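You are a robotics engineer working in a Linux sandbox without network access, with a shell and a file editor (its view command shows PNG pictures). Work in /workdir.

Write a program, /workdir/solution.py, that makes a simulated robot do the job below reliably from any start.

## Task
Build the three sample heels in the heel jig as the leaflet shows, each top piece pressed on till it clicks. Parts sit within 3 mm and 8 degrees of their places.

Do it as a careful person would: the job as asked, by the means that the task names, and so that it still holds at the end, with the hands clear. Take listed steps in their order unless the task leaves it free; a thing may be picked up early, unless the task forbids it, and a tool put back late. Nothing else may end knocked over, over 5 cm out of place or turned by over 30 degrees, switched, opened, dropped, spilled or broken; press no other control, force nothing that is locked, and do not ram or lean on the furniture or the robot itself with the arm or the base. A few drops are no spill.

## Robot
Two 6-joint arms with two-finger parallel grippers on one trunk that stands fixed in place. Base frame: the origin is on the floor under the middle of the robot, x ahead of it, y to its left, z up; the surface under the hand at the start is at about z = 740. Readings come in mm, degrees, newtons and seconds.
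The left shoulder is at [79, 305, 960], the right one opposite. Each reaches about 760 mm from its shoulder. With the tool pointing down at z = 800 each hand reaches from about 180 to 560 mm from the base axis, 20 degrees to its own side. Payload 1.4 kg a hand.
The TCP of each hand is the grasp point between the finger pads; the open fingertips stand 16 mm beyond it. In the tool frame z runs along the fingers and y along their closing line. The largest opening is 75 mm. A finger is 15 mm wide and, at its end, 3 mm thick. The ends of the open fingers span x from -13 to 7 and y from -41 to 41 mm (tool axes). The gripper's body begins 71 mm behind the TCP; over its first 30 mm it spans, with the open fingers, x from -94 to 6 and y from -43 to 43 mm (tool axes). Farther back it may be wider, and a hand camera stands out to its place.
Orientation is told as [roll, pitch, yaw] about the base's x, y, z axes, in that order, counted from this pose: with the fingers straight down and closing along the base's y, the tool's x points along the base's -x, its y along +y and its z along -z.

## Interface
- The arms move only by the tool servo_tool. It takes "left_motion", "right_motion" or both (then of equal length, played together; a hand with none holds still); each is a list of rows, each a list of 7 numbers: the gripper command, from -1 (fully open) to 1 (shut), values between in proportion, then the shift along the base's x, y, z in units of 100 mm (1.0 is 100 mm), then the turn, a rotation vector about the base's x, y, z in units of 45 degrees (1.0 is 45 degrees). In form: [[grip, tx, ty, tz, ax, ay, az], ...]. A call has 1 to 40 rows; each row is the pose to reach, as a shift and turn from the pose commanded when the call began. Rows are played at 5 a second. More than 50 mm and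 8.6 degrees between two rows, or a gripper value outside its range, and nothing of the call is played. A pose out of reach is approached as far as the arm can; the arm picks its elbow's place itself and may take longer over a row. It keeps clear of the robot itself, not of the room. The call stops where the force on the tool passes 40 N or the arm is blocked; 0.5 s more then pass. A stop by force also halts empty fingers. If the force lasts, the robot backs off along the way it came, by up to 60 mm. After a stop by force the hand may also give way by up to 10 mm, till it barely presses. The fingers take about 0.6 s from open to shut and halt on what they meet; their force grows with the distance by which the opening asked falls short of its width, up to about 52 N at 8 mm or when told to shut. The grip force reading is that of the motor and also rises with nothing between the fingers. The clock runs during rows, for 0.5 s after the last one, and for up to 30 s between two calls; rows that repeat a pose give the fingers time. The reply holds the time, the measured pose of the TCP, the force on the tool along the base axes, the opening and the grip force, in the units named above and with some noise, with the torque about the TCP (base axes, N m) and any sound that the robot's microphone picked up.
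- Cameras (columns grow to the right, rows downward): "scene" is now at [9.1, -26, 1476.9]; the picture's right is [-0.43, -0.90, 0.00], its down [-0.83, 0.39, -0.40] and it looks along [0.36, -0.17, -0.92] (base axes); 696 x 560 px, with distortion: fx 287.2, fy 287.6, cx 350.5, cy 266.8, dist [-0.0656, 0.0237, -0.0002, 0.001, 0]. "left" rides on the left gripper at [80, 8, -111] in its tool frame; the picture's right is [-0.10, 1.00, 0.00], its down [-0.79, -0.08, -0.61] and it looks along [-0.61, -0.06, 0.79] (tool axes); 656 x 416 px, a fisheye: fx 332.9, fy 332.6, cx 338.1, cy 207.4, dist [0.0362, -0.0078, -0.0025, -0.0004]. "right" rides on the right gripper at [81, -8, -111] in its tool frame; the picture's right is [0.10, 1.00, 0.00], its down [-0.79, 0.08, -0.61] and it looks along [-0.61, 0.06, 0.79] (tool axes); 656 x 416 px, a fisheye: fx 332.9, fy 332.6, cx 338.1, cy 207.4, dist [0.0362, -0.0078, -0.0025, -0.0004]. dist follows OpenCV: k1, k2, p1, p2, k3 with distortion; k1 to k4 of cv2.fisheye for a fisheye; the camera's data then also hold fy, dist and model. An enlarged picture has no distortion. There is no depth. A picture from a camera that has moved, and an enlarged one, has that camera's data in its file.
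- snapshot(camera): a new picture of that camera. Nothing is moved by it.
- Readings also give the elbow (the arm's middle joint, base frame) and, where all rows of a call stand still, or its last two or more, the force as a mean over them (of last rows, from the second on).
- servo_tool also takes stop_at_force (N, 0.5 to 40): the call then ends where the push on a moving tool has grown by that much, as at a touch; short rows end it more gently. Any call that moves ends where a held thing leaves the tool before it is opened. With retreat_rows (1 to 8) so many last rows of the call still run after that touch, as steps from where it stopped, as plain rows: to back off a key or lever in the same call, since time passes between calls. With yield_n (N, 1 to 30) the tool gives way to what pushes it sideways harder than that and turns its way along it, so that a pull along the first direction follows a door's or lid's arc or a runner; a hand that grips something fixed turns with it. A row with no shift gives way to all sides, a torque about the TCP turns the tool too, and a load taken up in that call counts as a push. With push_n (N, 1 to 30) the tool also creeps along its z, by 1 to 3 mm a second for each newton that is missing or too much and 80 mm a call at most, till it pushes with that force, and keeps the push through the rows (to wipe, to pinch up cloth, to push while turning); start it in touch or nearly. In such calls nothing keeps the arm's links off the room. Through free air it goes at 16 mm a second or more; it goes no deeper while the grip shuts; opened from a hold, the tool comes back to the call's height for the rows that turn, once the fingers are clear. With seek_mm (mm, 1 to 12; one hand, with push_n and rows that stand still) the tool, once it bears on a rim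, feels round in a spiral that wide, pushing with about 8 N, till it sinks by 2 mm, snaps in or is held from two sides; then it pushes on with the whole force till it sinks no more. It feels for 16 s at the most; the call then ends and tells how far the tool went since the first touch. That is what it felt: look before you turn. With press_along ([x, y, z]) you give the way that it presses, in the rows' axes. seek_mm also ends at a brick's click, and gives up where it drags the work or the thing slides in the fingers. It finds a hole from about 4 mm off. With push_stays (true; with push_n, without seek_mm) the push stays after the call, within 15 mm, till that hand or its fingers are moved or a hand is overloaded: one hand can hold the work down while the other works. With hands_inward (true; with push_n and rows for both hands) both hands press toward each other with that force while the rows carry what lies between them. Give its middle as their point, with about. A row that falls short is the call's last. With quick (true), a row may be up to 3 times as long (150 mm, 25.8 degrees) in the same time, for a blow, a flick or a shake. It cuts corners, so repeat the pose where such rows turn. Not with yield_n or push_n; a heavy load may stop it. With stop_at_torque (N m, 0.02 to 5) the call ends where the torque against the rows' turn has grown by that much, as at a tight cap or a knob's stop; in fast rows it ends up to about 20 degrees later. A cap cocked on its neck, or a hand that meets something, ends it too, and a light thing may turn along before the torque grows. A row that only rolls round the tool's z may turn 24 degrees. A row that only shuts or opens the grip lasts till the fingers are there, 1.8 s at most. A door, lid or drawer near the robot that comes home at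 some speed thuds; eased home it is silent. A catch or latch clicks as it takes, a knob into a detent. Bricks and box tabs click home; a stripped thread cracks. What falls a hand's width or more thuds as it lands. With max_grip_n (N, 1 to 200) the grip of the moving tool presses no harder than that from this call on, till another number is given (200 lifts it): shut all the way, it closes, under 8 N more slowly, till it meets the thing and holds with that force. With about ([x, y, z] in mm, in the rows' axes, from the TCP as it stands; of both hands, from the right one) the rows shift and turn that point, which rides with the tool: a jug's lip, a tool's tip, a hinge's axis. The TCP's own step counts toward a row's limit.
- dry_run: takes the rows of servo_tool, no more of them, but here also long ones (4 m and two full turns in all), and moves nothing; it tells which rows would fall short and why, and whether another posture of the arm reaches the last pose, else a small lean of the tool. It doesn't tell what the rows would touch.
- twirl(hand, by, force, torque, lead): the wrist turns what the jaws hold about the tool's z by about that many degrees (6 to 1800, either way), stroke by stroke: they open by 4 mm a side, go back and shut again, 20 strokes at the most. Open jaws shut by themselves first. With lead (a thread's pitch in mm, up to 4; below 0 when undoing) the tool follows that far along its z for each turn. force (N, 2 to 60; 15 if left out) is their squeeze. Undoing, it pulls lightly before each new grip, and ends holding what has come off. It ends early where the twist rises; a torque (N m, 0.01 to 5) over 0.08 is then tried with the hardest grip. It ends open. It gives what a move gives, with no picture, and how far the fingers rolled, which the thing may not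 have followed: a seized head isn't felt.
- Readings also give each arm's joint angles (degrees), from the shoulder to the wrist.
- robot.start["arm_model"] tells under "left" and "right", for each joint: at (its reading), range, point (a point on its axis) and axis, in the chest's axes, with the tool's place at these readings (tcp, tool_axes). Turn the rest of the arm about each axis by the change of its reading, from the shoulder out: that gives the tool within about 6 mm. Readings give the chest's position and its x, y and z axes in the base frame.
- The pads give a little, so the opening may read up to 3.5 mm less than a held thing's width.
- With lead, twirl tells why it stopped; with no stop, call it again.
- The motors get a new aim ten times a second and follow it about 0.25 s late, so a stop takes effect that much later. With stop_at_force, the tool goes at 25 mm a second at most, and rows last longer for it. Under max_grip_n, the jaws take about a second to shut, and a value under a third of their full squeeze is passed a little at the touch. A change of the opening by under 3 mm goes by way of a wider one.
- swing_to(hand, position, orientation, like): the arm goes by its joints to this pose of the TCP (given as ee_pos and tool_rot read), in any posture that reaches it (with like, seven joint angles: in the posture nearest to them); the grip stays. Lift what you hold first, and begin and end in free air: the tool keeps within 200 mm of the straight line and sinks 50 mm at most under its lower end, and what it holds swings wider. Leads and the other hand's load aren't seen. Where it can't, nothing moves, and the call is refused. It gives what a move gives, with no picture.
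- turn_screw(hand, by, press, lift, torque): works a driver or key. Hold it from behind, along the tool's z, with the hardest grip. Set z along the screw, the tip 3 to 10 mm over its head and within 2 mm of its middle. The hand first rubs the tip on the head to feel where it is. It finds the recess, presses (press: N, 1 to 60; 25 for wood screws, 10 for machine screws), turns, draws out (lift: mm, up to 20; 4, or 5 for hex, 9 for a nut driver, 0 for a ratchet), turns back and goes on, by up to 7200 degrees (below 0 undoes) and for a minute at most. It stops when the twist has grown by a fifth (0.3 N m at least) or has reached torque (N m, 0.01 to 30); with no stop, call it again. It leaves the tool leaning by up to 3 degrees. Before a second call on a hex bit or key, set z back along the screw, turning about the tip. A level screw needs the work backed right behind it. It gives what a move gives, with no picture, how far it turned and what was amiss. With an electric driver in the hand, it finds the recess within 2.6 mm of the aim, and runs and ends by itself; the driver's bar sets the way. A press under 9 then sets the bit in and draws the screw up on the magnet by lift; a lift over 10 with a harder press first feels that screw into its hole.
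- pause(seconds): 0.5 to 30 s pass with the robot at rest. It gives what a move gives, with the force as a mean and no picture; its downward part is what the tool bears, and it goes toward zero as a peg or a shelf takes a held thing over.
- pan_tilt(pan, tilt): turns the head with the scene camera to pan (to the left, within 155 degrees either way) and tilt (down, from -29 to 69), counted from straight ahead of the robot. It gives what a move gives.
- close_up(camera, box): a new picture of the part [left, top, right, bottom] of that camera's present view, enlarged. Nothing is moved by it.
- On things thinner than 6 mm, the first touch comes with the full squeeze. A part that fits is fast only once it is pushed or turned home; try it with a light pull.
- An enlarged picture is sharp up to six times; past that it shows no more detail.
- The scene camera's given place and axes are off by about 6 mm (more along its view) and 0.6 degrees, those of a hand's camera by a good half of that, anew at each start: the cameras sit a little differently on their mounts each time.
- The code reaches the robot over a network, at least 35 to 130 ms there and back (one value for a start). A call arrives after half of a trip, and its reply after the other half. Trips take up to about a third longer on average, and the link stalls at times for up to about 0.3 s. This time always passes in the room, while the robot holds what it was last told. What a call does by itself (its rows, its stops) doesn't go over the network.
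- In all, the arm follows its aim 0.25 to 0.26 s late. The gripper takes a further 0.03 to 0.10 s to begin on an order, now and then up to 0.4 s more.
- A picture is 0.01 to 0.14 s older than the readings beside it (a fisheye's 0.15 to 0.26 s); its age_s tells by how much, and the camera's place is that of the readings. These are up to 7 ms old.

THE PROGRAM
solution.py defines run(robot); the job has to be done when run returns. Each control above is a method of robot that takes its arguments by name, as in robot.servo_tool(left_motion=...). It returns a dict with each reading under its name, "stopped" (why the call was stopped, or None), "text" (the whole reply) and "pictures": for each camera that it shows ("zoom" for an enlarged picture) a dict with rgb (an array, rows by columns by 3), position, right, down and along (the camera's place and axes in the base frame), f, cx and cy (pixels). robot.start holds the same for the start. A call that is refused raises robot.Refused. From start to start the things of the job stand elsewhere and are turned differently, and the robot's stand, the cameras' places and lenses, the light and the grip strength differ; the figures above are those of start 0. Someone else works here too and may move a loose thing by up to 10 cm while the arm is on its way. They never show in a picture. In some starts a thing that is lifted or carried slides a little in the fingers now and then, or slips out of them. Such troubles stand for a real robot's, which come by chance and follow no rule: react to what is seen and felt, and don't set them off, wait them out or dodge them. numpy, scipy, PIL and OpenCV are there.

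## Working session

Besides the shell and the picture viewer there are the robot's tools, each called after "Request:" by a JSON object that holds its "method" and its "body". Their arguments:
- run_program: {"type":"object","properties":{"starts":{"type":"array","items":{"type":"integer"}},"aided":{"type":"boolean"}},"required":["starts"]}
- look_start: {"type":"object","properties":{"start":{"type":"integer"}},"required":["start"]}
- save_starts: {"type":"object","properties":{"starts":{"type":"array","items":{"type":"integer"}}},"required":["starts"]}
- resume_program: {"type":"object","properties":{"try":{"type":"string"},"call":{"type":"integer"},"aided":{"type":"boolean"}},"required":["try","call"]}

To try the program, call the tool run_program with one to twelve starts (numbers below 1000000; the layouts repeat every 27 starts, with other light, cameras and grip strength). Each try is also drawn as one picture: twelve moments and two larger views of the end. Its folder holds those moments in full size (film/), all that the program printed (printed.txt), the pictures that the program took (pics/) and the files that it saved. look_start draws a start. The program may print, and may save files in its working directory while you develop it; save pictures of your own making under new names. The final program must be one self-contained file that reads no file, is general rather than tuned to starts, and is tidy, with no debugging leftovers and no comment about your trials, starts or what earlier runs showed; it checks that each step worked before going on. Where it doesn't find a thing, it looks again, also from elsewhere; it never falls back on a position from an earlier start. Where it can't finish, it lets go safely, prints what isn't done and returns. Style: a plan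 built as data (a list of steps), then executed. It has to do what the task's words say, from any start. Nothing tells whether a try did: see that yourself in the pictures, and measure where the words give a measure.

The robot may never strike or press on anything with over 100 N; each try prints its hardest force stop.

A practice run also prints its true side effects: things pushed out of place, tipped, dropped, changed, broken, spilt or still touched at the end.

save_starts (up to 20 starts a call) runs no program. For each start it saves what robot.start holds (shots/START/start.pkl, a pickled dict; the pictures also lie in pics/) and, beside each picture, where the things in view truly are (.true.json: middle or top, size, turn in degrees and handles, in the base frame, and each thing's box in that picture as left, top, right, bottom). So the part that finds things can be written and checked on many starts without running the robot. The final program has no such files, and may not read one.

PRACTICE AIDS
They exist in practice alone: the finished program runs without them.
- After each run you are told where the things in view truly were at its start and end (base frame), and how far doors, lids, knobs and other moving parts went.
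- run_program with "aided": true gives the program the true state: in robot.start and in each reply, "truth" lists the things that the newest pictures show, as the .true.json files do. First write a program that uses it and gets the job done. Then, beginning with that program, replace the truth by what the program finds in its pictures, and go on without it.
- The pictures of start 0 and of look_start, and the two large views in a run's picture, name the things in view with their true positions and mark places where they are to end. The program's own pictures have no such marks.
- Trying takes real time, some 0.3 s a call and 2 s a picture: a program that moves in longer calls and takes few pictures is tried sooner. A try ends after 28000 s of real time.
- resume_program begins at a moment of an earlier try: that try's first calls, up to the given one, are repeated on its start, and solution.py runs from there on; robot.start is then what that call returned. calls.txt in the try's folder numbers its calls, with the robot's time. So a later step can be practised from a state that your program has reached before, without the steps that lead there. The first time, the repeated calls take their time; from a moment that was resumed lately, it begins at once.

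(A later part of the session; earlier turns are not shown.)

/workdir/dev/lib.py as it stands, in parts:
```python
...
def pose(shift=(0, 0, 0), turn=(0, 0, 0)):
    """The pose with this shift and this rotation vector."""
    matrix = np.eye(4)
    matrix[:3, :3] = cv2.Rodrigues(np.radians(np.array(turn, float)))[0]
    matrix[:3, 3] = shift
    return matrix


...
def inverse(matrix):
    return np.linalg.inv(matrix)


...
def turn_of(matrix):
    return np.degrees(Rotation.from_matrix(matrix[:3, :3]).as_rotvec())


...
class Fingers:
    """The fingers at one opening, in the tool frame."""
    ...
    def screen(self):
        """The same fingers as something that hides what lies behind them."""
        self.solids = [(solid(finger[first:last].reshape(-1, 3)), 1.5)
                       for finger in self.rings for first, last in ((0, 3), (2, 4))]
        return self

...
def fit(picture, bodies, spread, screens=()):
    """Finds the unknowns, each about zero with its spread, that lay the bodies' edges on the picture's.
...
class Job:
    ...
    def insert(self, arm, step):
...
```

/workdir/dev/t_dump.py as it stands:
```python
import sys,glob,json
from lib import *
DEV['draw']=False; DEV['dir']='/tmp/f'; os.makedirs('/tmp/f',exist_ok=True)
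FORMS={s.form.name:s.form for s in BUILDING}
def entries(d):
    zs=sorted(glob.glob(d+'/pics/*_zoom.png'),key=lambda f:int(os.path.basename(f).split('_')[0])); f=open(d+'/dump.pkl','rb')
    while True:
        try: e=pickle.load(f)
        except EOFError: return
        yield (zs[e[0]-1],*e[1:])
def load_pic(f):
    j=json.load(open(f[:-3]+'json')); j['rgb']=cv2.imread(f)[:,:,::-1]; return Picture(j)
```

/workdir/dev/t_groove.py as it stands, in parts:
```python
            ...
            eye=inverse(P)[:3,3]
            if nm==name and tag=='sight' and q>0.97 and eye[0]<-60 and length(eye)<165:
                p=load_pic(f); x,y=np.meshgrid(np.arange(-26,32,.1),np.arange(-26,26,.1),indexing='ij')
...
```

View /tmp/s.png

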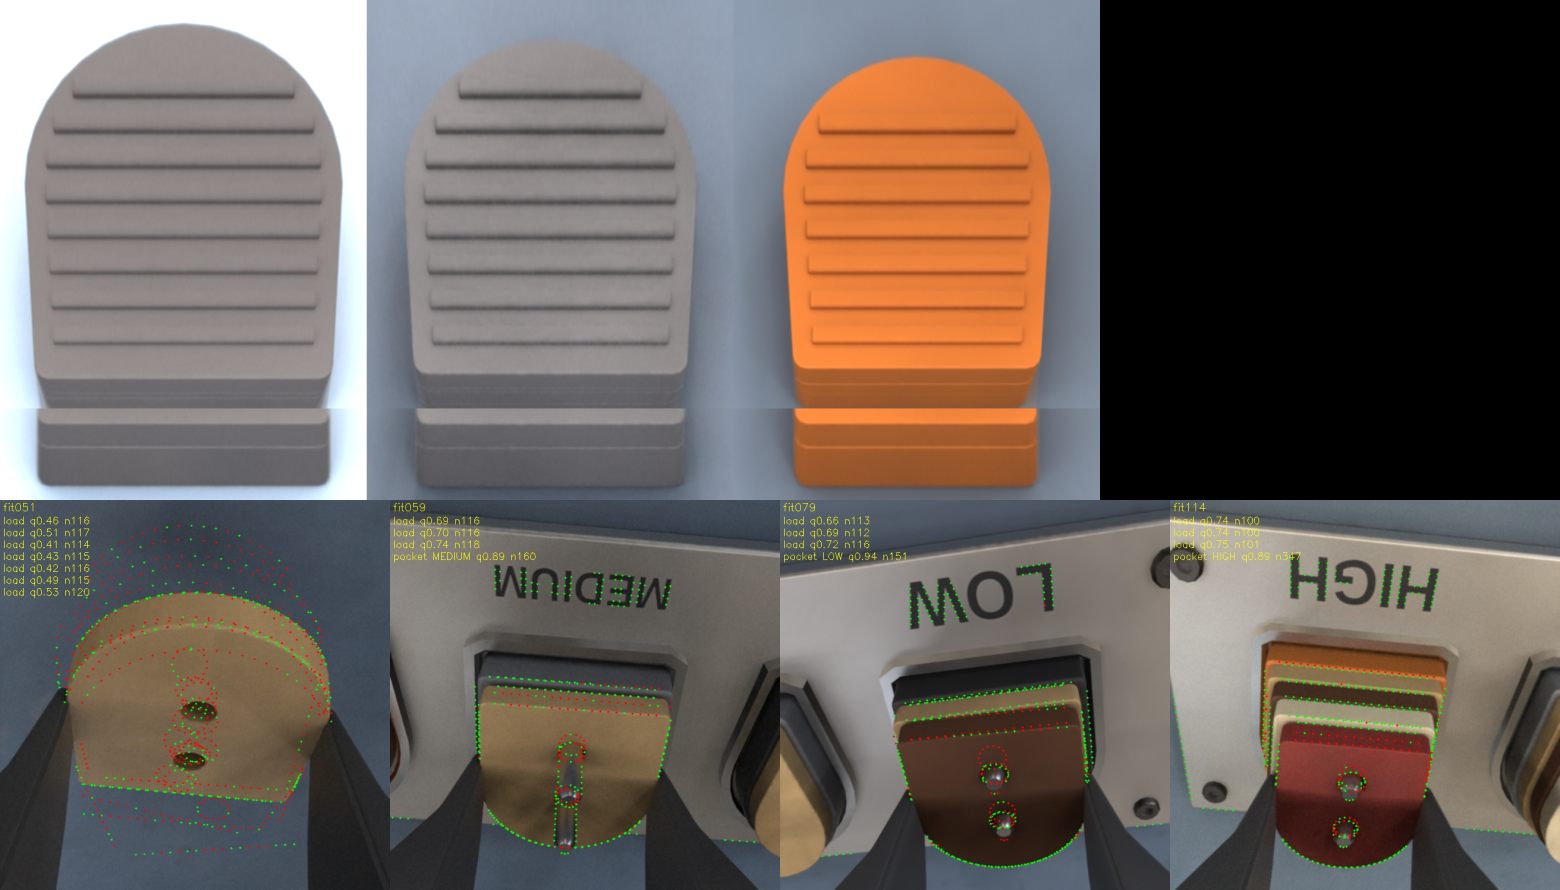

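```bash
cd /workdir/dev && sed -e 's/eye\[0\]<-60/eye[0]>60/' t_groove.py > /tmp/tg.py && PYTHONPATH=. python3 /tmp/tg.py 2>/dev/null | sed -E 's/np.float64//g' | cut -c1-200 | grep -v dark; cat > /tmp/t4.py <<'E'
import sys; sys.path.insert(0,'/workdir/dev')
from t_dump import *
es=[e for e in entries('/workdir/runs/028_start43') if e[1]==51]
f,n,tag,nm,prior,P,gap,seen,q=es[0]; form=FORMS[nm]; p=load_pic(f); R=[]
for sx,sz,pitch,yaw in product((-8,0,8),(-4,0,4),(-12,0,12),(-7,0,7)):
    g=prior@pose((sx,0,sz),(0,pitch,yaw)); r=fit(p,lambda x:[(form,g@pose(x[:3],x[3:]))],(3,3,2,2,4,5),[(Fingers(gap).screen(),seen)])
    e=inverse(prior)@g@pose(r.values[:3],r.values[3:]); R.append((round(r.quality,2),(sx,sz,pitch,yaw),e[:3,3],turn_of(e)))
R.sort(key=lambda r:-r[0])
for r in R[:4]: print(r)
print([ (r[0],r[1]) for r in R[4:24]])
E
python3 /tmp/t4.py | sed -E 's/np.float64//g'; python3 - <<'E'
import re,glob,numpy as np
def nums(s): return [float(x) for x in re.findall(r'-?\d+\.?\d*(?:e-?\d+)?',s)]
Q=[]
for d in sorted(glob.glob('/workdir/runs/02[4-8]_start*')+glob.glob('/workdir/runs/03*_start*')):
    G={}
    for l in open(d+'/notes.txt'):
        if '== STEP' in l: st=' '.join(l.split()[3:9])
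        if '] load' in l:
            v=nums(l)
            if len(v)<13: continue
            x=np.array(v[4:10]); x[0]+=v[1]; x[4]+=v[2]; x[5]+=v[3]; G.setdefault(int(v[0]),[]).append((v[10],x,st))
    for k,c in G.items():
        a=max(c,key=lambda e:e[0]); Q.append(a[0])
        if (abs(a[1][0])>4.5 or abs(a[1][5])>4 or abs(a[1][4])>8 or a[0]<0.66): print(d[-11:],k,a[2][:32],a[0],a[1].round(1))
print(np.percentile(Q,[0,.2,1,5,25,50]))
E
```

```text
((0.84), (0, -4, -12, 0), array([ 0.72,  0.  , -1.73]), array([  0.55, -10.05,  -1.11]))
((0.84), (8, -4, -12, -7), array([ 0.77,  0.01, -1.69]), array([  0.56, -10.08,  -1.12]))
((0.83), (8, -4, -12, 0), array([ 0.77,  0.01, -1.68]), array([  0.56, -10.09,  -1.11]))
((0.82), (0, 0, -12, 0), array([ 0.78,  0.01, -1.67]), array([  0.56, -10.09,  -1.11]))
[((0.82), (8, 0, -12, 0)), ((0.8), (0, 4, -12, 0)), ((0.72), (8, -4, -12, 7)), ((0.67), (0, -4, -12, -7)), ((0.64), (-8, -4, -12, -7)), ((0.63), (-8, 4, 0, -7)), ((0.63), (0, 4, -12, -7)), ((0.62), (0, 0, -12, -7)), ((0.62), (0, 4, -12, 7)), ((0.62), (8, 0, -12, 7)), ((0.62), (8, 4, -12, -7)), ((0.61), (-8, 0, -12, -7)), ((0.61), (0, -4, -12, 7)), ((0.58), (-8, 4, 0, 0)), ((0.58), (8, 4, -12, 0)), ((0.57), (-8, 4, 0, 7)), ((0.56), (-8, 0, -12, 0)), ((0.54), (8, 4, -12, 7)), ((0.53), (-8, 4, -12, -7)), ((0.53), (-8, 4, -12, 0))]
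027_start15 111 thread HIGH small lift left 0.00 0.99 [-0.2 -0.4 -3.8  0.2 10.2 -0.1]
028_start31 150 cap LOW black top piece left 0.95 [ 6.  -0.6 -2.6  0.7  3.5  0.7]
028_start43 51 thread MEDIUM large lift right 1 0.53 [ -0.9  -0.6  -4.3   0.1 -12.9   2.1]
030_start28 59 thread HIGH large lift left 0.00 0.95 [-6.2 -0.   0.  -0.6  1.6  1.3]
030_start29 178 cap HIGH orange top piece right 1.0 [-6.1 -0.9  3.8  1.5 -2.7  1.1]
030_start33 96 thread MEDIUM small lift right 0 1.0 [-5.2  0.   0.9 -0.1  0.9  1.2]
[0.53 0.69 0.72 0.78 0.87 0.96]
```

```bash
cd /workdir; ls; ls dev dev/src; wc -l dev/src/* solution.py
```

```text
dev
pics
runs
shots
solution.py
start0
dev:
__pycache__
base0.py
build.py
cal0.py
cal1.py
cal2.py
cal3.py
cal4.py
cal5.py
cal6.py
cal7.py
cal8.py
cam0.py
ctx.sh
ed.py
kin.py
lib.py
lib_027.py
plot.py
rep.sh
sheet.py
src
src_024
src_027
stat1.py
t_dump.py
t_err.py
t_groove.py
t_home.py
t_leaf.py
t_load.py
t_pick.py
t_plan.py
t_pocket.py
t_survey.py
t_way.py
t_zone.py
x_caps.py
x_drag.py
x_heads.py
x_joint.py
x_noise.py
x_pinch.py
x_plate.py
x_survey.py

dev/src:
10_base.py
15_dev.py
20_models.py
30_vision.py
35_leaflet.py
40_arm.py
50_bench.py
60_routes.py
70_job.py
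   121 dev/src/10_base.py
    20 dev/src/15_dev.py
   177 dev/src/20_models.py
   262 dev/src/30_vision.py
    33 dev/src/35_leaflet.py
   306 dev/src/40_arm.py
   151 dev/src/50_bench.py
   164 dev/src/60_routes.py
   407 dev/src/70_job.py
  1657 solution.py
  3298 total
```

```bash
cd /workdir/dev; cat src/10_base* src/15_dev* src/20_models*
```

```text
"""Builds the three sample heels in the heel jig, as the leaflet shows.

The head camera finds the jig and the parts. The hand cameras then steer every grasp and every
insertion: a model of the edges in view is fitted to each picture, which tells where the hand truly
is. A part that cannot go into the jig in one grasp is first put down, turned, on a free spot.

Lengths are in mm and angles in degrees. A pose is a 4 x 4 matrix.
"""
from collections import namedtuple
from contextlib import suppress
from dataclasses import dataclass
from functools import cache
from itertools import product

import cv2
import numpy as np
from scipy.spatial import ConvexHull
from scipy.spatial.transform import Rotation
import os, pickle, time  #dev
np.set_printoptions(precision=2, suppress=True, linewidth=200)  #dev

TABLE = 740.0
PLATE = TABLE + 6.0
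SIDES = ('left', 'right')


class Trouble(Exception):
    """A step did not work; it may be tried again."""


# ---------------------------------------------------------------------------------------- poses

def pose(shift=(0, 0, 0), turn=(0, 0, 0)):
    """The pose with this shift and this rotation vector."""
    matrix = np.eye(4)
    matrix[:3, :3] = cv2.Rodrigues(np.radians(np.array(turn, float)))[0]
    matrix[:3, 3] = shift
    return matrix


def lying(x, y, yaw, z=0.0):
    return pose((x, y, z), (0, 0, yaw))


def raised(matrix, height):
    return pose((0, 0, height)) @ matrix


def inverse(matrix):
    return np.linalg.inv(matrix)


def moved(matrix, points):
    return np.asarray(points) @ matrix[:3, :3].T + matrix[:3, 3]


def turn_of(matrix):
    return np.degrees(Rotation.from_matrix(matrix[:3, :3]).as_rotvec())


def yaw_of(matrix):
    return np.degrees(np.arctan2(matrix[1, 0], matrix[0, 0]))


def length(vectors):
    return np.linalg.norm(vectors, axis=-1)


def unit(vectors):
    return vectors / (length(vectors)[..., None] + 1e-12)


FINGERS_DOWN = np.diag([-1.0, 1.0, -1.0, 1.0])


def hand_pose(position, yaw, lean):
    """A hand with its closing line level and its fingers leaning forward from straight down."""
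    return pose(position, (0, 0, yaw)) @ pose(turn=(0, -lean, 0)) @ FINGERS_DOWN


# ----------------------------------------------------------------------------------- kinematics

ARM_FOOT = {'left': np.array([60.0, 300.0, 960.0]), 'right': np.array([60.0, -300.0, 960.0])}
SHOULDER, UPPER_ARM, FOREARM, WRIST = 20.0, 264.0, 252.2, 74.0
FLANGE_TO_TCP = np.array([44.0, 0.0, 166.3])
JOINTS_LOW = np.array([-125.0, -80.0, 16.0, -74.0, -88.0, -118.0])
JOINTS_HIGH = np.array([125.0, 115.0, 160.0, 101.8, 88.0, 118.0])


def joints_for(side, hands):
    """The six joint angles for each hand pose; out of reach, the elbow's angle is zero."""
    axes = hands[..., :3, :3]
    wrist = hands[..., :3, 3] - axes @ FLANGE_TO_TCP - ARM_FOOT[side]
    azimuth = np.arctan2(wrist[..., 1], wrist[..., 0])
    outward = np.stack([np.cos(azimuth), np.sin(azimuth), 0 * azimuth], -1)
    across = np.cross([0, 0, 1.0], outward)
    sideways = (axes[..., 2] * across).sum(-1)
    link = unit(axes[..., 2] - sideways[..., None] * across)
    knuckle = wrist - WRIST * link
    out, up = (knuckle * outward).sum(-1) - SHOULDER, knuckle[..., 2]
    span = np.hypot(out, up)
    first = np.arccos(np.clip((UPPER_ARM**2 + span**2 - FOREARM**2) / (2 * UPPER_ARM * span), -1, 1))
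    second = np.arccos(np.clip((FOREARM**2 + span**2 - UPPER_ARM**2) / (2 * FOREARM * span), -1, 1))
    rise = np.arctan2(up, out)
    dip = np.arctan2(link[..., 2], (link * outward).sum(-1))
    hinge = np.cross(link, across)
    spin = np.arctan2((axes[..., 1] * hinge).sum(-1), -(axes[..., 0] * hinge).sum(-1))
    return np.degrees(np.stack([azimuth, np.pi / 2 - rise - first, first + second, rise - second - dip,
                                np.arcsin(np.clip(sideways, -1, 1)), spin], -1))


def hand_at(side, joints):
    chain = pose(ARM_FOOT[side], (0, 0, joints[0])) @ pose((SHOULDER, 0, 0), (0, joints[1], 0))
    chain = chain @ pose((0, 0, UPPER_ARM), (0, joints[2], 0)) @ pose((0, 0, FOREARM), (0, joints[3], 0))
    chain = chain @ pose((0, 0, WRIST), (-joints[4], 0, 0)) @ pose(turn=(0, 0, joints[5]))
    return chain @ pose(FLANGE_TO_TCP)


def joint_room(joints):
    """How far the joint nearest to its limit is from it."""
    return np.minimum(joints - JOINTS_LOW, JOINTS_HIGH - joints).min(-1)
#dev{
DEV = {'n': 0, 'tag': '', 'draw': True, 'log': [], 'dir': '.'}
def dev_draw(picture, sketch, found):
    if not DEV['draw']: return
    if not hasattr(picture, 'dev'):
        DEV['n'] += 1; picture.dev = np.ascontiguousarray(picture.image[:, :, ::-1].clip(0, 255).astype(np.uint8)); picture.dev_n = DEV['n']; picture.dev_k = 0
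    im = picture.dev
    if sketch is not None:
        for u, h in zip(sketch.pixels + sketch.rates @ (found.values - sketch.values), sketch.hits):
            cv2.circle(im, tuple((u * 16).round().astype(int).tolist()), 18, (0, 255, 0) if h else (0, 0, 255), -1, cv2.LINE_AA, 4)
    cv2.putText(im, '%s q%.2f n%d' % (DEV['tag'], found.quality, found.count), (5, 40 + 20 * picture.dev_k), 0, .55, (0, 255, 255), 1); picture.dev_k += 1
    cv2.imwrite('%s/fit%03d.jpg' % (DEV['dir'], picture.dev_n), im)
def dev_dump(picture, tag, form, *rest):
    with open(DEV['dir'] + '/dump.pkl', 'ab') as f: pickle.dump((picture.index, DEV['n'], tag, form.name, *rest), f)
def tilt_of(matrix):
    return np.degrees(np.arccos(np.clip(matrix[2, 2], -1, 1)))
def note(*a):
    line = ' '.join('%.2f' % x if isinstance(x, float) else str(x) for x in a)
    with open(DEV['dir'] + '/notes.txt', 'a') as f: f.write('[%d] %s\n' % (DEV['n'], line))
#dev}
# --------------------------------------------------------------------------------------- shapes

Edges = namedtuple('Edges', 'points tangents weights printed')


def edges_of(points, tangents, weights=1.0, printed=False):
    """Points on edges. A printed edge is dark on its left, seen from above."""
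    count = len(points)
    return Edges(np.array(points, float), unit(np.broadcast_to(tangents, (count, 3)).astype(float)),
                 np.broadcast_to(weights, count), np.full(count, printed))


def joined(pieces):
    return Edges(*(np.concatenate(column) for column in zip(*pieces)))


def stroke(start, end, spacing=2.0, weights=1.0, printed=False):
    start, end = np.array(start, float), np.array(end, float)
    count = max(2, int(length(end - start) / spacing))
    shares = (np.arange(count)[:, None] + 0.5) / count
    return edges_of(start + shares * (end - start), end - start, weights, printed)


def arc(centre, radius, angles, weights=1.0):
    cos, sin = np.cos(np.radians(angles)), np.sin(np.radians(angles))
    return edges_of(centre + radius * np.c_[cos, sin, 0 * cos], np.c_[-sin, cos, 0 * cos], weights)


def solid(points):
    """The faces of the convex body round these points, as rows of outward normal and offset."""
    return np.unique(ConvexHull(points).equations.round(4), axis=0)


def column(outline, bottom, top):
    return np.vstack([outline + (0, 0, bottom), outline + (0, 0, top)])


def behind(faces, eye, points, margin):
    """Which points the convex body, grown by the margin, hides from the eye."""
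    start = faces[:, :3] @ eye + faces[:, 3] - margin
    end = points @ faces[:, :3].T + faces[:, 3] - margin
    crossing = start / (start - end + 1e-12)
    enters = np.where(start > 0, crossing, 0).max(1)
    leaves = np.where(end > 0, crossing, 1).min(1)
    return ~((start > 0) & (end > 0)).any(1) & (enters < leaves)


PIN_PLACES, PIN_RADIUS, PIN_CHAMFER, HOLE_RADIUS = (-9.0, 9.0), 3.0, 1.25, 3.5


class Form:
    """A heel part. Its origin is at the bottom, midway between the pins; x points to the round end."""

    def __init__(self, name, colour, size, height, pins=0.0, holes=False):
        self.name, self.colour, self.height, self.pins, self.holes = name, colour, height, pins, holes
        self.top = max(height, pins)
        self.radius = 28.0 - 1.805 * size
        self.back = 24.0 - 0.72 * size
        self.hub = 8.0 - 0.615 * size
        self.bevel = 1.1 if pins else 0.12
        narrow, start = self.radius - 1.5, 3.0 - self.back
        flank = narrow + 1.5 * 3.0 / (self.back + self.hub)
        self.rim = joined([arc((self.hub, 0, 0), self.radius, np.linspace(-90, 90, 37)),
                           stroke((self.hub, self.radius, 0), (start, flank, 0)),
                           stroke((-self.back, narrow - 3, 0), (-self.back, 3 - narrow, 0)),
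                           stroke((start, -flank, 0), (self.hub, -self.radius, 0))])
        corners = [(-self.back + inset, side * (narrow - 1.5 + inset), 0) for side in (-1, 1) for inset in (0, 1.5)]
        self.outline = np.vstack([self.rim.points[:37:3], corners])
        self.corners = column(self.outline, 0, height)
        self.faces = solid(self.outline[:, :2])
        self.solids = [(solid(self.corners), -0.3 - 0.6 * self.bevel)]
        for x in PIN_PLACES if pins else ():
            ring = arc((x, 0, 0), PIN_RADIUS, np.arange(0, 360, 30)).points
            self.solids.append((solid(column(ring, height, pins - PIN_CHAMFER)), -0.3))

    def distance(self, points):
        """How far the points, seen from above, lie outside the outline."""
        return (points[..., :2] @ self.faces[:, :2].T + self.faces[:, 2]).max(-1)

    def edges(self, eye):
        points, tangents = self.rim.points, self.rim.tangents
        outward = np.cross(tangents, (0, 0, 1))
        ahead = ((eye - points) * outward).sum(1)
        sight = unit(np.c_[ahead, np.full(len(ahead), eye[2] - self.height)])
        facing = sight[:, 0] > 0.15
        normal = np.where(ahead[:, None] > 0, np.sqrt(0.5), sight[:, ::-1] * (1, -1))
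        rounding = self.bevel * (normal - 1)
        upper = points + outward * rounding[:, :1] + np.outer(self.height + rounding[:, 1], (0, 0, 1))
        upper_weights = np.where(ahead < 0, 1.0, facing * (0.2 if self.pins else 0.6))
        pieces = [edges_of(upper, tangents, upper_weights), edges_of(points, tangents, 1.0 * facing)]
        for x in PIN_PLACES:
            if self.holes:
                pieces.append(arc((x, 0, self.height), HOLE_RADIUS, np.arange(0, 360, 24)))
            elif self.pins:
                towards = np.degrees(np.arctan2(eye[1], eye[0] - x))
                for foot in arc((x, 0, 0), PIN_RADIUS, towards + np.array([-90, 90])).points:
                    pieces.append(stroke(foot + (0, 0, self.height + 1), foot + (0, 0, self.pins - 2)))
                pieces.append(arc((x, 0, self.height), PIN_RADIUS, towards + np.linspace(-60, 60, 5)))
                pieces.append(arc((x, 0, self.pins), PIN_RADIUS - PIN_CHAMFER, towards + np.array([150, 180, 210])))
        return joined(pieces)


POCKETS = {'LOW': (2.2, 85.0), 'MEDIUM': (2.2, 0.0), 'HIGH': (2.2, -85.0)}
POCKET_FLOOR, RIM, LAYER = 1.6, 4.8, 8.0
# The straight edges of the letters of LOW, MEDIUM and HIGH on the jig: from x, y to x, y.
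LETTERING = np.array([
    (-35.3, 104.47, -46.0, 104.47), (-44.0, 102.3, -35.5, 102.3), (-46.62, 103.9, -46.62, 96.4),
    (-44.79, 96.5, -44.79, 101.7), (-35.4, 81.32, -46.0, 78.58), (-43.5, 77.26, -35.5, 79.02),
    (-35.4, 74.89, -43.5, 76.68), (-45.9, 75.52, -38.2, 73.73), (-38.2, 73.2, -45.9, 71.38),
    (-42.9, 70.23, -35.5, 71.91), (-35.6, 67.88, -43.4, 69.57), (-46.0, 68.29, -35.4, 65.52),
    (-37.5, 22.6, -43.8, 22.6), (-43.7, 21.35, -39.4, 21.35), (-39.4, 16.01, -43.7, 16.01),
    (-43.8, 14.74, -37.4, 14.74), (-37.4, 13.05, -43.8, 13.05), (-36.78, 7.7, -36.78, 12.4),
    (-44.47, 12.5, -44.47, 7.4), (-39.96, 8.2, -39.96, 10.9), (-37.96, 11.0, -37.96, 7.8),
    (-41.14, 10.8, -41.14, 7.9), (-43.3, 7.5, -43.3, 10.7), (-37.4, 5.21, -43.8, 5.21),
    (-42.8, 3.76, -38.8, 3.76), (-44.47, 4.6, -44.47, 2.2), (-36.78, 1.6, -36.78, 4.5),
    (-37.6, -2.98, -43.7, -2.98), (-43.6, -4.43, -37.7, -4.43), (-37.5, -6.26, -41.3, -6.26),
    (-42.0, -7.7, -37.6, -7.7), (-37.6, -11.52, -41.4, -11.52), (-41.7, -12.98, -37.5, -12.98),
    (-37.5, -14.53, -43.8, -14.53), (-43.7, -15.77, -39.1, -15.77), (-39.3, -21.11, -43.7, -21.11),
    (-43.8, -22.37, -37.4, -22.37), (-35.4, -64.73, -46.0, -64.73), (-46.0, -67.06, -42.1, -67.06),
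    (-38.7, -67.06, -35.5, -67.06), (-41.48, -67.8, -41.48, -71.5), (-39.61, -71.8, -39.61, -68.0),
    (-35.5, -72.48, -39.0, -72.48), (-42.4, -72.48, -46.0, -72.48), (-46.1, -74.76, -35.5, -74.76),
    (-35.5, -77.27, -46.1, -77.27), (-45.9, -79.62, -35.3, -79.62), (-40.44, -92.6, -40.44, -88.8),
    (-44.2, -93.24, -41.1, -93.24), (-35.4, -95.68, -46.0, -95.68), (-46.0, -98.04, -42.4, -98.04),
    (-39.0, -98.04, -35.4, -98.04), (-39.61, -102.6, -39.61, -98.8), (-41.48, -98.9, -41.48, -102.8),
    (-35.4, -103.43, -38.8, -103.43), (-42.1, -103.43, -45.9, -103.43), (-46.1, -105.75, -35.4, -105.75)])


class JigForm:
    """The jig. Its origin is the middle of the plate's top; x points the way the round ends do."""
    half = np.array([52.4, 144.7])
    height, pins = 5.0, 0.0
    outline = np.array([(1, 1, 0), (1, -1, 0), (-1, -1, 0), (-1, 1, 0)]) * (*half, 0)
    corners = column(outline, TABLE - PLATE, 0)
    solids = [(solid(list(product((x - 28, x + 39), (y - 32, y + 32), (0, RIM)))), 0.0) for x, y in POCKETS.values()]

    def distance(self, points):
        return (np.abs(points[..., :2]) - self.half).max(-1)

    def edges(self, eye):
        x, y = self.half
        pieces = [stroke((a, b, 0), (c, d, 0), 1.5, 0.7, True) for a, b, c, d in LETTERING]
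        pieces.append(stroke((x, 3 - y, 0), (x, y - 3, 0), 3.0))
        pieces += [stroke((x - 3, side * y, 0), (3 - x, side * y, 0), 3.0)
                   for side in (-1, 1) if side * eye[1] < y - 10]
        return joined(pieces)


class Fingers:
    """The fingers at one opening, in the tool frame."""
    # Each slice: its z, its least and greatest x, and the finger's thickness there.
    slices = [(16, -6.7, 4.0, 3.0), (2.1, -20.0, 4.3, 5.3), (-14, -34.5, 4.7, 8.0), (-60, -76.0, 6.0, 30.0)]

    def __init__(self, gap):
        self.gap = gap
        self.rings = np.array([[[(x, side * (gap / 2 + y), z) for x in (low, high) for y in (0, thick)]
                                for z, low, high, thick in self.slices] for side in (-1, 1)])
        self.solids = []

    def screen(self):
        """The same fingers as something that hides what lies behind them."""
        self.solids = [(solid(finger[first:last].reshape(-1, 3)), 1.5)
                       for finger in self.rings for first, last in ((0, 3), (2, 4))]
        return self

    def edges(self, eye):
        pieces = []
        for side in (-1, 1):
            line = np.array([(4, 0, 16), (-6.7, 0, 16), (-20, 0.14, 2.1), (-43.5, 1.7, -24),
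                             (4, 2.97, 16), (4.68, 8.0, -14)])
            line = (line + (0, self.gap / 2, 0)) * (1, side, 1)
            for a, b in ((0, 1), (1, 2), (2, 3), (4, 5)):
                trim = 0.12 * (line[b] - line[a])
                pieces.append(stroke(line[a] + trim, line[b] - trim, 1.5))
        return joined(pieces)


JIG = JigForm()
```

```bash
cd /workdir/dev; cat src/30_vision* src/35_leaflet*
```

```text
# ------------------------------------------------------------------------------------- pictures

WIDEST_SHIFT, FEWEST_POINTS, SEED_SPACING = 90, 25, 16.0


def sample(image, pixels):
    pixels = np.clip(pixels, -1e4, 1e4).astype(np.float32)
    return cv2.remap(image, pixels[..., 0], pixels[..., 1], cv2.INTER_LINEAR, borderMode=cv2.BORDER_REPLICATE)


class Picture:
    def __init__(self, data):
        self.image = cv2.GaussianBlur(data['rgb'].astype(np.float32), (0, 0), 0.7)
        self.size = np.array(self.image.shape[1::-1])
        left, _, right = np.linalg.svd(np.column_stack([data['right'], data['down'], data['along']]))
        self.pose = pose(data['position'])
        self.pose[:3, :3] = left @ right
        self.focal = np.array([data['f'], data.get('fy', data['f'])])
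        self.centre = np.array([data['cx'], data['cy']])
        self.lens, self.bend = data.get('model'), data.get('dist')
        self.edge_maps = None
        self.index = DEV['zooms'] = DEV.get('zooms', 0) + (not self.lens)  #dev

    def pixels(self, points):
        """Where points, given in the camera's frame, show."""
        flat = points[..., :2] / np.maximum(points[..., 2:], 1e-3)
        radius = length(flat)[..., None] + 1e-9
        if self.lens == 'fisheye':
            angle = np.arctan(radius)
            flat = flat * angle / radius * (1 + sum(k * angle**(2 * n + 2) for n, k in enumerate(self.bend)))
        elif self.lens:
            flat = flat * (1 + self.bend[0] * radius**2 + self.bend[1] * radius**4)
        return flat * self.focal + self.centre

    def shows(self, pixels):
        return ((pixels > 4) & (pixels < self.size - 5)).all(-1)

    def box(self, points, margin):
        """The part of this picture that holds these points of the camera's frame."""
        pixels = self.pixels(points)
        low = np.clip(pixels.min(0) - margin, 0, self.size - 80)
        high = np.clip(pixels.max(0) + margin, low + 80, self.size)
        return [int(value) for value in (*low, *high)]

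    def likely_shifts(self, pixels, normals, reach):
        """The shifts, up to reach pixels, that put many of these points on edges, each with its votes."""
        if self.edge_maps is None:
            half = cv2.pyrDown(self.image)
            slopes = [cv2.Sobel(half, -1, 1 - axis, axis) / 8 for axis in (0, 1)]
            across = [length(np.cos(angle) * slopes[0] + np.sin(angle) * slopes[1])
                      for angle in np.arange(12) * np.pi / 12]
            clear = [np.maximum(across[n] - 2 * across[n - 6], 0).astype(np.float32) for n in range(12)]
            soft = [cv2.GaussianBlur(cv2.dilate(m / (m + 3), np.ones((3, 3))), (0, 0), 1.2) for m in clear]
            self.edge_maps = [np.pad(edge_map, WIDEST_SHIFT // 2) for edge_map in soft]
        reach = int(reach / 2)
        span = 2 * reach + 1
        votes = np.zeros((span, span), np.float32)
        bins = np.round(np.arctan2(normals[:, 1], normals[:, 0]) * 12 / np.pi).astype(int) % 12
        for (u, v), index in zip(np.round(pixels / 2).astype(int) + WIDEST_SHIFT // 2 - reach, bins):
            votes += self.edge_maps[index][v:v + span, u:u + span]
        rows, columns = np.nonzero((votes == cv2.dilate(votes, np.ones((7, 7)))) & (votes >= 0.7 * votes.max()))
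        return [(votes[row, column], 2.0 * (np.array([column, row]) - reach)) for row, column in zip(rows, columns)]

    def nearest_edges(self, pixels, normals, printed, scale):
        """How far along each normal the likeliest edge lies, and how strong it is."""
        steps = np.arange(-int(3 * scale) - 2, int(3 * scale) + 3.0)
        line = pixels[:, None] + steps[:, None] * normals[:, None]
        sideways = normals[:, None, ::-1] * (-1.5, 1.5)
        profile = sum(sample(self.image, line + k * sideways) for k in (-1, 0, 1)) / 3
        change = (profile[:, 2:] - profile[:, :-2]) / 2
        slope = np.where(printed[:, None], np.maximum(-change.sum(2), 0) / np.sqrt(3), length(change))
        before, here, after = slope[:, :-2], slope[:, 1:-1], slope[:, 2:]
        peak = (here > before) & (here >= after) & (here > 1.5)
        offsets = steps[2:-2] + peak * 0.5 * (before - after) / np.minimum(before - 2 * here + after, -1e-6)
        best = np.arange(len(pixels)), (peak * np.sqrt(here) * np.exp(-0.5 * (offsets / scale)**2)).argmax(1)
        return offsets[best], (peak * here)[best]


Fit = namedtuple('Fit', 'values quality count')


class Sketch:
    """The visible edges of some bodies in a picture, and how they move with a few unknowns.

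    bodies(values) lists forms with their poses in the camera's frame; screens only hide things.
    """

    def __init__(self, picture, bodies, values, screens):
        listed = bodies(values)
        nudged = [bodies(values + step) for step in 1e-3 * np.eye(len(values))]
        pieces, rates = [], []
        for index, (form, place) in enumerate(listed):
            edges = form.edges(inverse(place)[:3, 3])
            points = moved(place, edges.points)
            pieces.append(edges._replace(points=points, tangents=edges.tangents @ place[:3, :3].T))
            rates.append(np.stack([1e3 * (moved(other[index][1], edges.points) - points) for other in nudged], -1))
        edges = joined(pieces)
        seen = (edges.weights > 0) & (edges.points[:, 2] > 20) & picture.shows(picture.pixels(edges.points))
        for form, place in [*listed, *screens]:
            back = inverse(place)
            for faces, margin in form.solids:
                seen[seen] = ~behind(faces, back[:3, 3], moved(back, edges.points[seen]), margin)
        points, tangents, self.weights, self.printed = (part[seen] for part in edges)
        self.pixels = picture.pixels(points)
        lens = np.stack([100 * (picture.pixels(points + step) - self.pixels) for step in 0.01 * np.eye(3)], -1)
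        self.normals = unit(np.einsum('nij,nj->ni', lens, tangents))[:, ::-1] * (1, -1)
        self.rates = lens @ np.concatenate(rates)[seen]
        self.across = np.einsum('ni,nij->nj', self.normals, self.rates)
        self.values = values

    def shifted(self, shift, spread):
        """The likeliest values that shift the whole sketch by so many pixels."""
        rates = self.rates.reshape(-1, len(spread))
        scale = 4.0 * len(self.pixels)
        wanted = np.tile(shift, len(self.pixels))
        return self.values + np.linalg.solve(rates.T @ rates / scale + np.diag(spread**-2), rates.T @ wanted / scale)

    def settle(self, picture, spread, scales):
        values = self.values
        for scale in scales:
            pixels = self.pixels + self.rates @ (values - self.values)
            offsets, strength = picture.nearest_edges(pixels, self.normals, self.printed, scale)
            wanted = offsets + self.across @ (values - self.values)
            trust = self.weights**2 * strength / (strength + 4) / (0.8 * scale)**2
            for _ in range(3):
                misses = wanted - self.across @ (values - self.values)
                weighted = self.across.T * trust / (1 + (2 * misses / scale)**2)
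                values = values + np.linalg.solve(weighted @ self.across + np.diag(spread**-2),
                                                  weighted @ misses - values / spread**2)
        self.hits = (np.abs(misses) < 1.2) & (strength > 0)
        return Fit(values, np.average(self.hits, weights=self.weights), len(self.hits))


def fit(picture, bodies, spread, screens=()):
    """Finds the unknowns, each about zero with its spread, that lay the bodies' edges on the picture's.

    The first two unknowns are shifts; where they are very unsure, a grid of them is searched.
    """
    spread = np.array(spread, float)
    local = np.r_[np.minimum(spread[:2], SEED_SPACING / 4), spread[2:]]
    seeds = int(np.round((3 * spread[0]) / SEED_SPACING)) if spread[0] > local[0] else 0
    guesses = []
    for seed in np.ndindex(2 * seeds + 1, 2 * seeds + 1):
        sketch = Sketch(picture, bodies, np.r_[SEED_SPACING * (np.array(seed) - seeds), 0 * spread[2:]], screens)
        if len(sketch.pixels) >= FEWEST_POINTS:
            reach = min(8 + 3 * length(sketch.rates.mean(0) * local).max(), WIDEST_SHIFT)
            shifts = picture.likely_shifts(sketch.pixels, sketch.normals, reach)
            guesses += [(votes, sketch, shift) for votes, shift in shifts]
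            guesses += [(np.inf, sketch, np.zeros(2))] if not seeds else []
    best = Fit(0 * spread, 0.0, 0)
    kept = None  #dev
    for _, sketch, shift in sorted(guesses, key=lambda guess: -guess[0])[:6]:
        found = Fit(sketch.shifted(shift, local), 0.0, 0)
        for scales in ((5, 4, 3), (3, 2, 1.5), (1.5, 1.2)):
            sketch = Sketch(picture, bodies, found.values, screens)
            if len(sketch.pixels) < FEWEST_POINTS:
                break
            found = sketch.settle(picture, spread, scales)
        else:
            best = max(best, found, key=lambda candidate: candidate.quality)
            kept = sketch if best is found else kept  #dev
        if best.quality > 0.95:
            break
    dev_draw(picture, kept, best)  #dev
    return best


def fit_turned(picture, bodies, spread, screens):
    """Like fit, for unknowns whose fourth to sixth are turns; where it fits poorly, a grid of those is searched."""
    plain = best = fit(picture, bodies, spread, screens)
    for turn in sorted(product((0, -3, 3), repeat=3), key=length)[1:]:
        if plain.quality < 0.7 and best.quality < 0.93:
            seed = np.pad(turn, (3, len(spread) - 6))
            found = fit(picture, lambda x: bodies(x + seed), spread, screens)
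            best = max(best, found._replace(values=found.values + seed), key=lambda candidate: candidate.quality)
    if best is not plain: note('!! TURNED', plain.quality, best.quality)  #dev
    return best if best.quality > 0.8 else plain


# The tones of the parts' tops, less the table's: log red / green, log blue / green, log brightness.
TONES = {'table': (0, 0, 0), 'orange': (0.64, -0.74, -0.08), 'tan': (0.31, -0.46, 0.28),
         'brown': (0.47, -0.36, -0.46), 'cream': (0.20, -0.29, 0.47), 'red': (0.89, -0.21, -0.39),
         'grey': (0.13, -0.12, 0.02), 'black': (0.15, -0.13, -0.64)}
Sighting = namedtuple('Sighting', 'score pose')


class TopView:
    """A part of a picture redrawn as seen from above, one cell a millimetre, sorted by colour."""
    level = TABLE + 8

    def __init__(self, picture, low, high, screens=()):
        self.low, self.eye = np.array(low, float), picture.pose[:3, 3]
        x, y = np.meshgrid(np.arange(low[0], high[0]), np.arange(low[1], high[1]), indexing='ij')
        pixels = picture.pixels(moved(inverse(picture.pose), np.dstack([x, y, np.full(x.shape, self.level)])))
        self.seen = picture.shows(pixels)
        for points in screens:
            self.seen &= ~self.shadow(points, self.low, x.shape)
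        logs = np.log(cv2.GaussianBlur(sample(picture.image, pixels), (0, 0), 0.8) + 6)
        tones = np.dstack([logs[..., 0] - logs[..., 1], logs[..., 2] - logs[..., 1], logs.mean(2)])
        blue = np.where(self.seen, 2 * tones[..., 1] - tones[..., 0], -9)
        bluest = np.percentile(blue[self.seen], 85) if self.seen.any() else -9
        overall = np.median(tones[np.abs(blue - bluest) < 0.12], axis=0)
        plain = (self.seen & (length((tones - overall) / (0.07, 0.07, 0.6)) < 1)).astype(np.float32)[..., None]
        nearby = cv2.blur(plain, (91, 91))[..., None] + 0.02
        tones -= (cv2.blur(tones * plain, (91, 91)) + 0.02 * overall) / nearby
        misfits = np.stack([length((tones - tone) / (0.07, 0.07, 0.5 if name == 'table' else 0.22))
                            for name, tone in TONES.items()])
        self.colours = np.where(self.seen & (misfits.min(0) < 3.5), misfits.argmin(0), -1)
        self.table = self.colours == 0

    def shadow(self, points, low, shape):
        """The cells that the convex body round these points covers."""
        drop = (self.eye[2] - self.level) / np.maximum(self.eye[2] - points[:, 2:], 5)
        cells = (self.eye + (points - self.eye) * drop)[:, :2] - low
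        hull = cv2.convexHull(np.round(16 * cells[:, ::-1]).astype(np.int32))
        return cv2.fillConvexPoly(np.zeros(shape, np.uint8), hull, 1, shift=4) > 0

    def evidence(self, colour):
        """Plus one where this colour shows and minus one on bare table."""
        return (self.colours == list(TONES).index(colour)).astype(np.float32) - self.table

    def spots(self, colour):
        """The middles of the patches of this colour that are about as big as a part."""
        filled = cv2.GaussianBlur(np.maximum(self.evidence(colour), 0), (0, 0), 12)
        score = filled - cv2.GaussianBlur(1 - self.table.astype(np.float32), (0, 0), 50)
        peaks = (score == cv2.dilate(score, np.ones((41, 41)))) & (score > 0.05) & (filled > 0.35)
        return self.low + np.argwhere(peaks)

    def match(self, evidence, corners, spot, yaws, slack):
        """Where near the spot, and at which yaw, the body's shadow best covers the evidence."""
        half = int(length(corners[:, :2]).max()) + 22
        cell = np.round(spot - self.low).astype(int)
        window = np.pad(evidence, half + slack)[cell[0]:, cell[1]:][:2 * (half + slack), :2 * (half + slack)]
        spot, best = self.low + cell, Sighting(-1.0, None)
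        for yaw in yaws:
            inside = self.shadow(moved(lying(*spot, yaw), corners), spot - half, (2 * half, 2 * half))
            ring = (cv2.dilate(inside.astype(np.uint8), np.ones((15, 15))) > 0) & ~inside
            pattern = (inside.astype(np.float32) - ring) / (inside.sum() + ring.sum())
            _, score, _, (dy, dx) = cv2.minMaxLoc(cv2.matchTemplate(window, pattern.astype(np.float32), cv2.TM_CCORR))
            if score > best.score:
                best = Sighting(score, lying(*(spot + (dx, dy) - slack), yaw))
        return best

    def sightings(self, form):
        """The places where this form may lie, the likeliest first."""
        evidence, corners = self.evidence(form.colour), form.corners + (0, 0, TABLE)
        found = [self.match(evidence, corners, spot, range(-180, 180, 8), 14) for spot in self.spots(form.colour)]
        return sorted((Sighting(score, raised(place, TABLE)) for score, place in found if score > 0.4),
                      key=lambda sighting: -sighting.score)


def nudged(place, values):
    """A lying thing's pose, shifted along its own x and y and turned."""
    return place @ lying(*values[:3])


def refined(picture, form, place):
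    """The pose of a lying thing as its edges in a picture of the head camera give it, and how well."""
    camera = inverse(picture.pose)
    found = fit(picture, lambda x: [(form, camera @ nudged(place, x) @ pose((0, 0, x[3]), (*x[4:], 0)))],
                (4, 4, 6, 2, 0.5, 0.5))
    return Sighting(found.quality, nudged(place, found.values))
# -------------------------------------------------------------------------------------- leaflet

LOW_SEAT = Form('low heel seat', 'black', 0, 14.05, pins=36.0)
MEDIUM_SEAT = Form('medium heel seat', 'grey', 0, 14.05, pins=44.0)
HIGH_SEAT = Form('high heel seat', 'orange', 0, 14.05, pins=52.0)
LARGE = Form('large lift', 'tan', 1, 7.7, holes=True)
MIDDLING = Form('middling lift', 'brown', 2, 7.7, holes=True)
SMALL = Form('small lift', 'cream', 3, 7.7, holes=True)
TINY = Form('tiny lift', 'red', 4, 7.7, holes=True)
BLACK_TOP = Form('black top piece', 'black', 3, 8.85)
GREY_TOP = Form('grey top piece', 'grey', 4, 8.85)
ORANGE_TOP = Form('orange top piece', 'orange', 5, 8.85)

Step = namedtuple('Step', 'action form pocket')
BUILDING = [
    Step('seat', LOW_SEAT, 'LOW'), Step('seat', MEDIUM_SEAT, 'MEDIUM'), Step('seat', HIGH_SEAT, 'HIGH'),
    Step('thread', LARGE, 'LOW'), Step('thread', LARGE, 'MEDIUM'), Step('thread', LARGE, 'HIGH'),
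    Step('thread', MIDDLING, 'LOW'), Step('thread', MIDDLING, 'MEDIUM'), Step('thread', MIDDLING, 'HIGH'),
    Step('thread', SMALL, 'MEDIUM'), Step('thread', SMALL, 'HIGH'),
    Step('thread', TINY, 'HIGH'),
    Step('cap', BLACK_TOP, 'LOW'), Step('cap', GREY_TOP, 'MEDIUM'), Step('cap', ORANGE_TOP, 'HIGH'),
]
# First of all, parts that the heels would shut in are fetched out from behind the jig.
PLAN = [Step('fetch', None, None)] + BUILDING


def layer(number):
    """The pose of the first, second or a later part on a seat, in the seat's frame."""
    return pose((0, 0, LOW_SEAT.height + LAYER * (number - 1)))


def pocket_of(form):
    return next(step.pocket for step in BUILDING if step.form is form)
```

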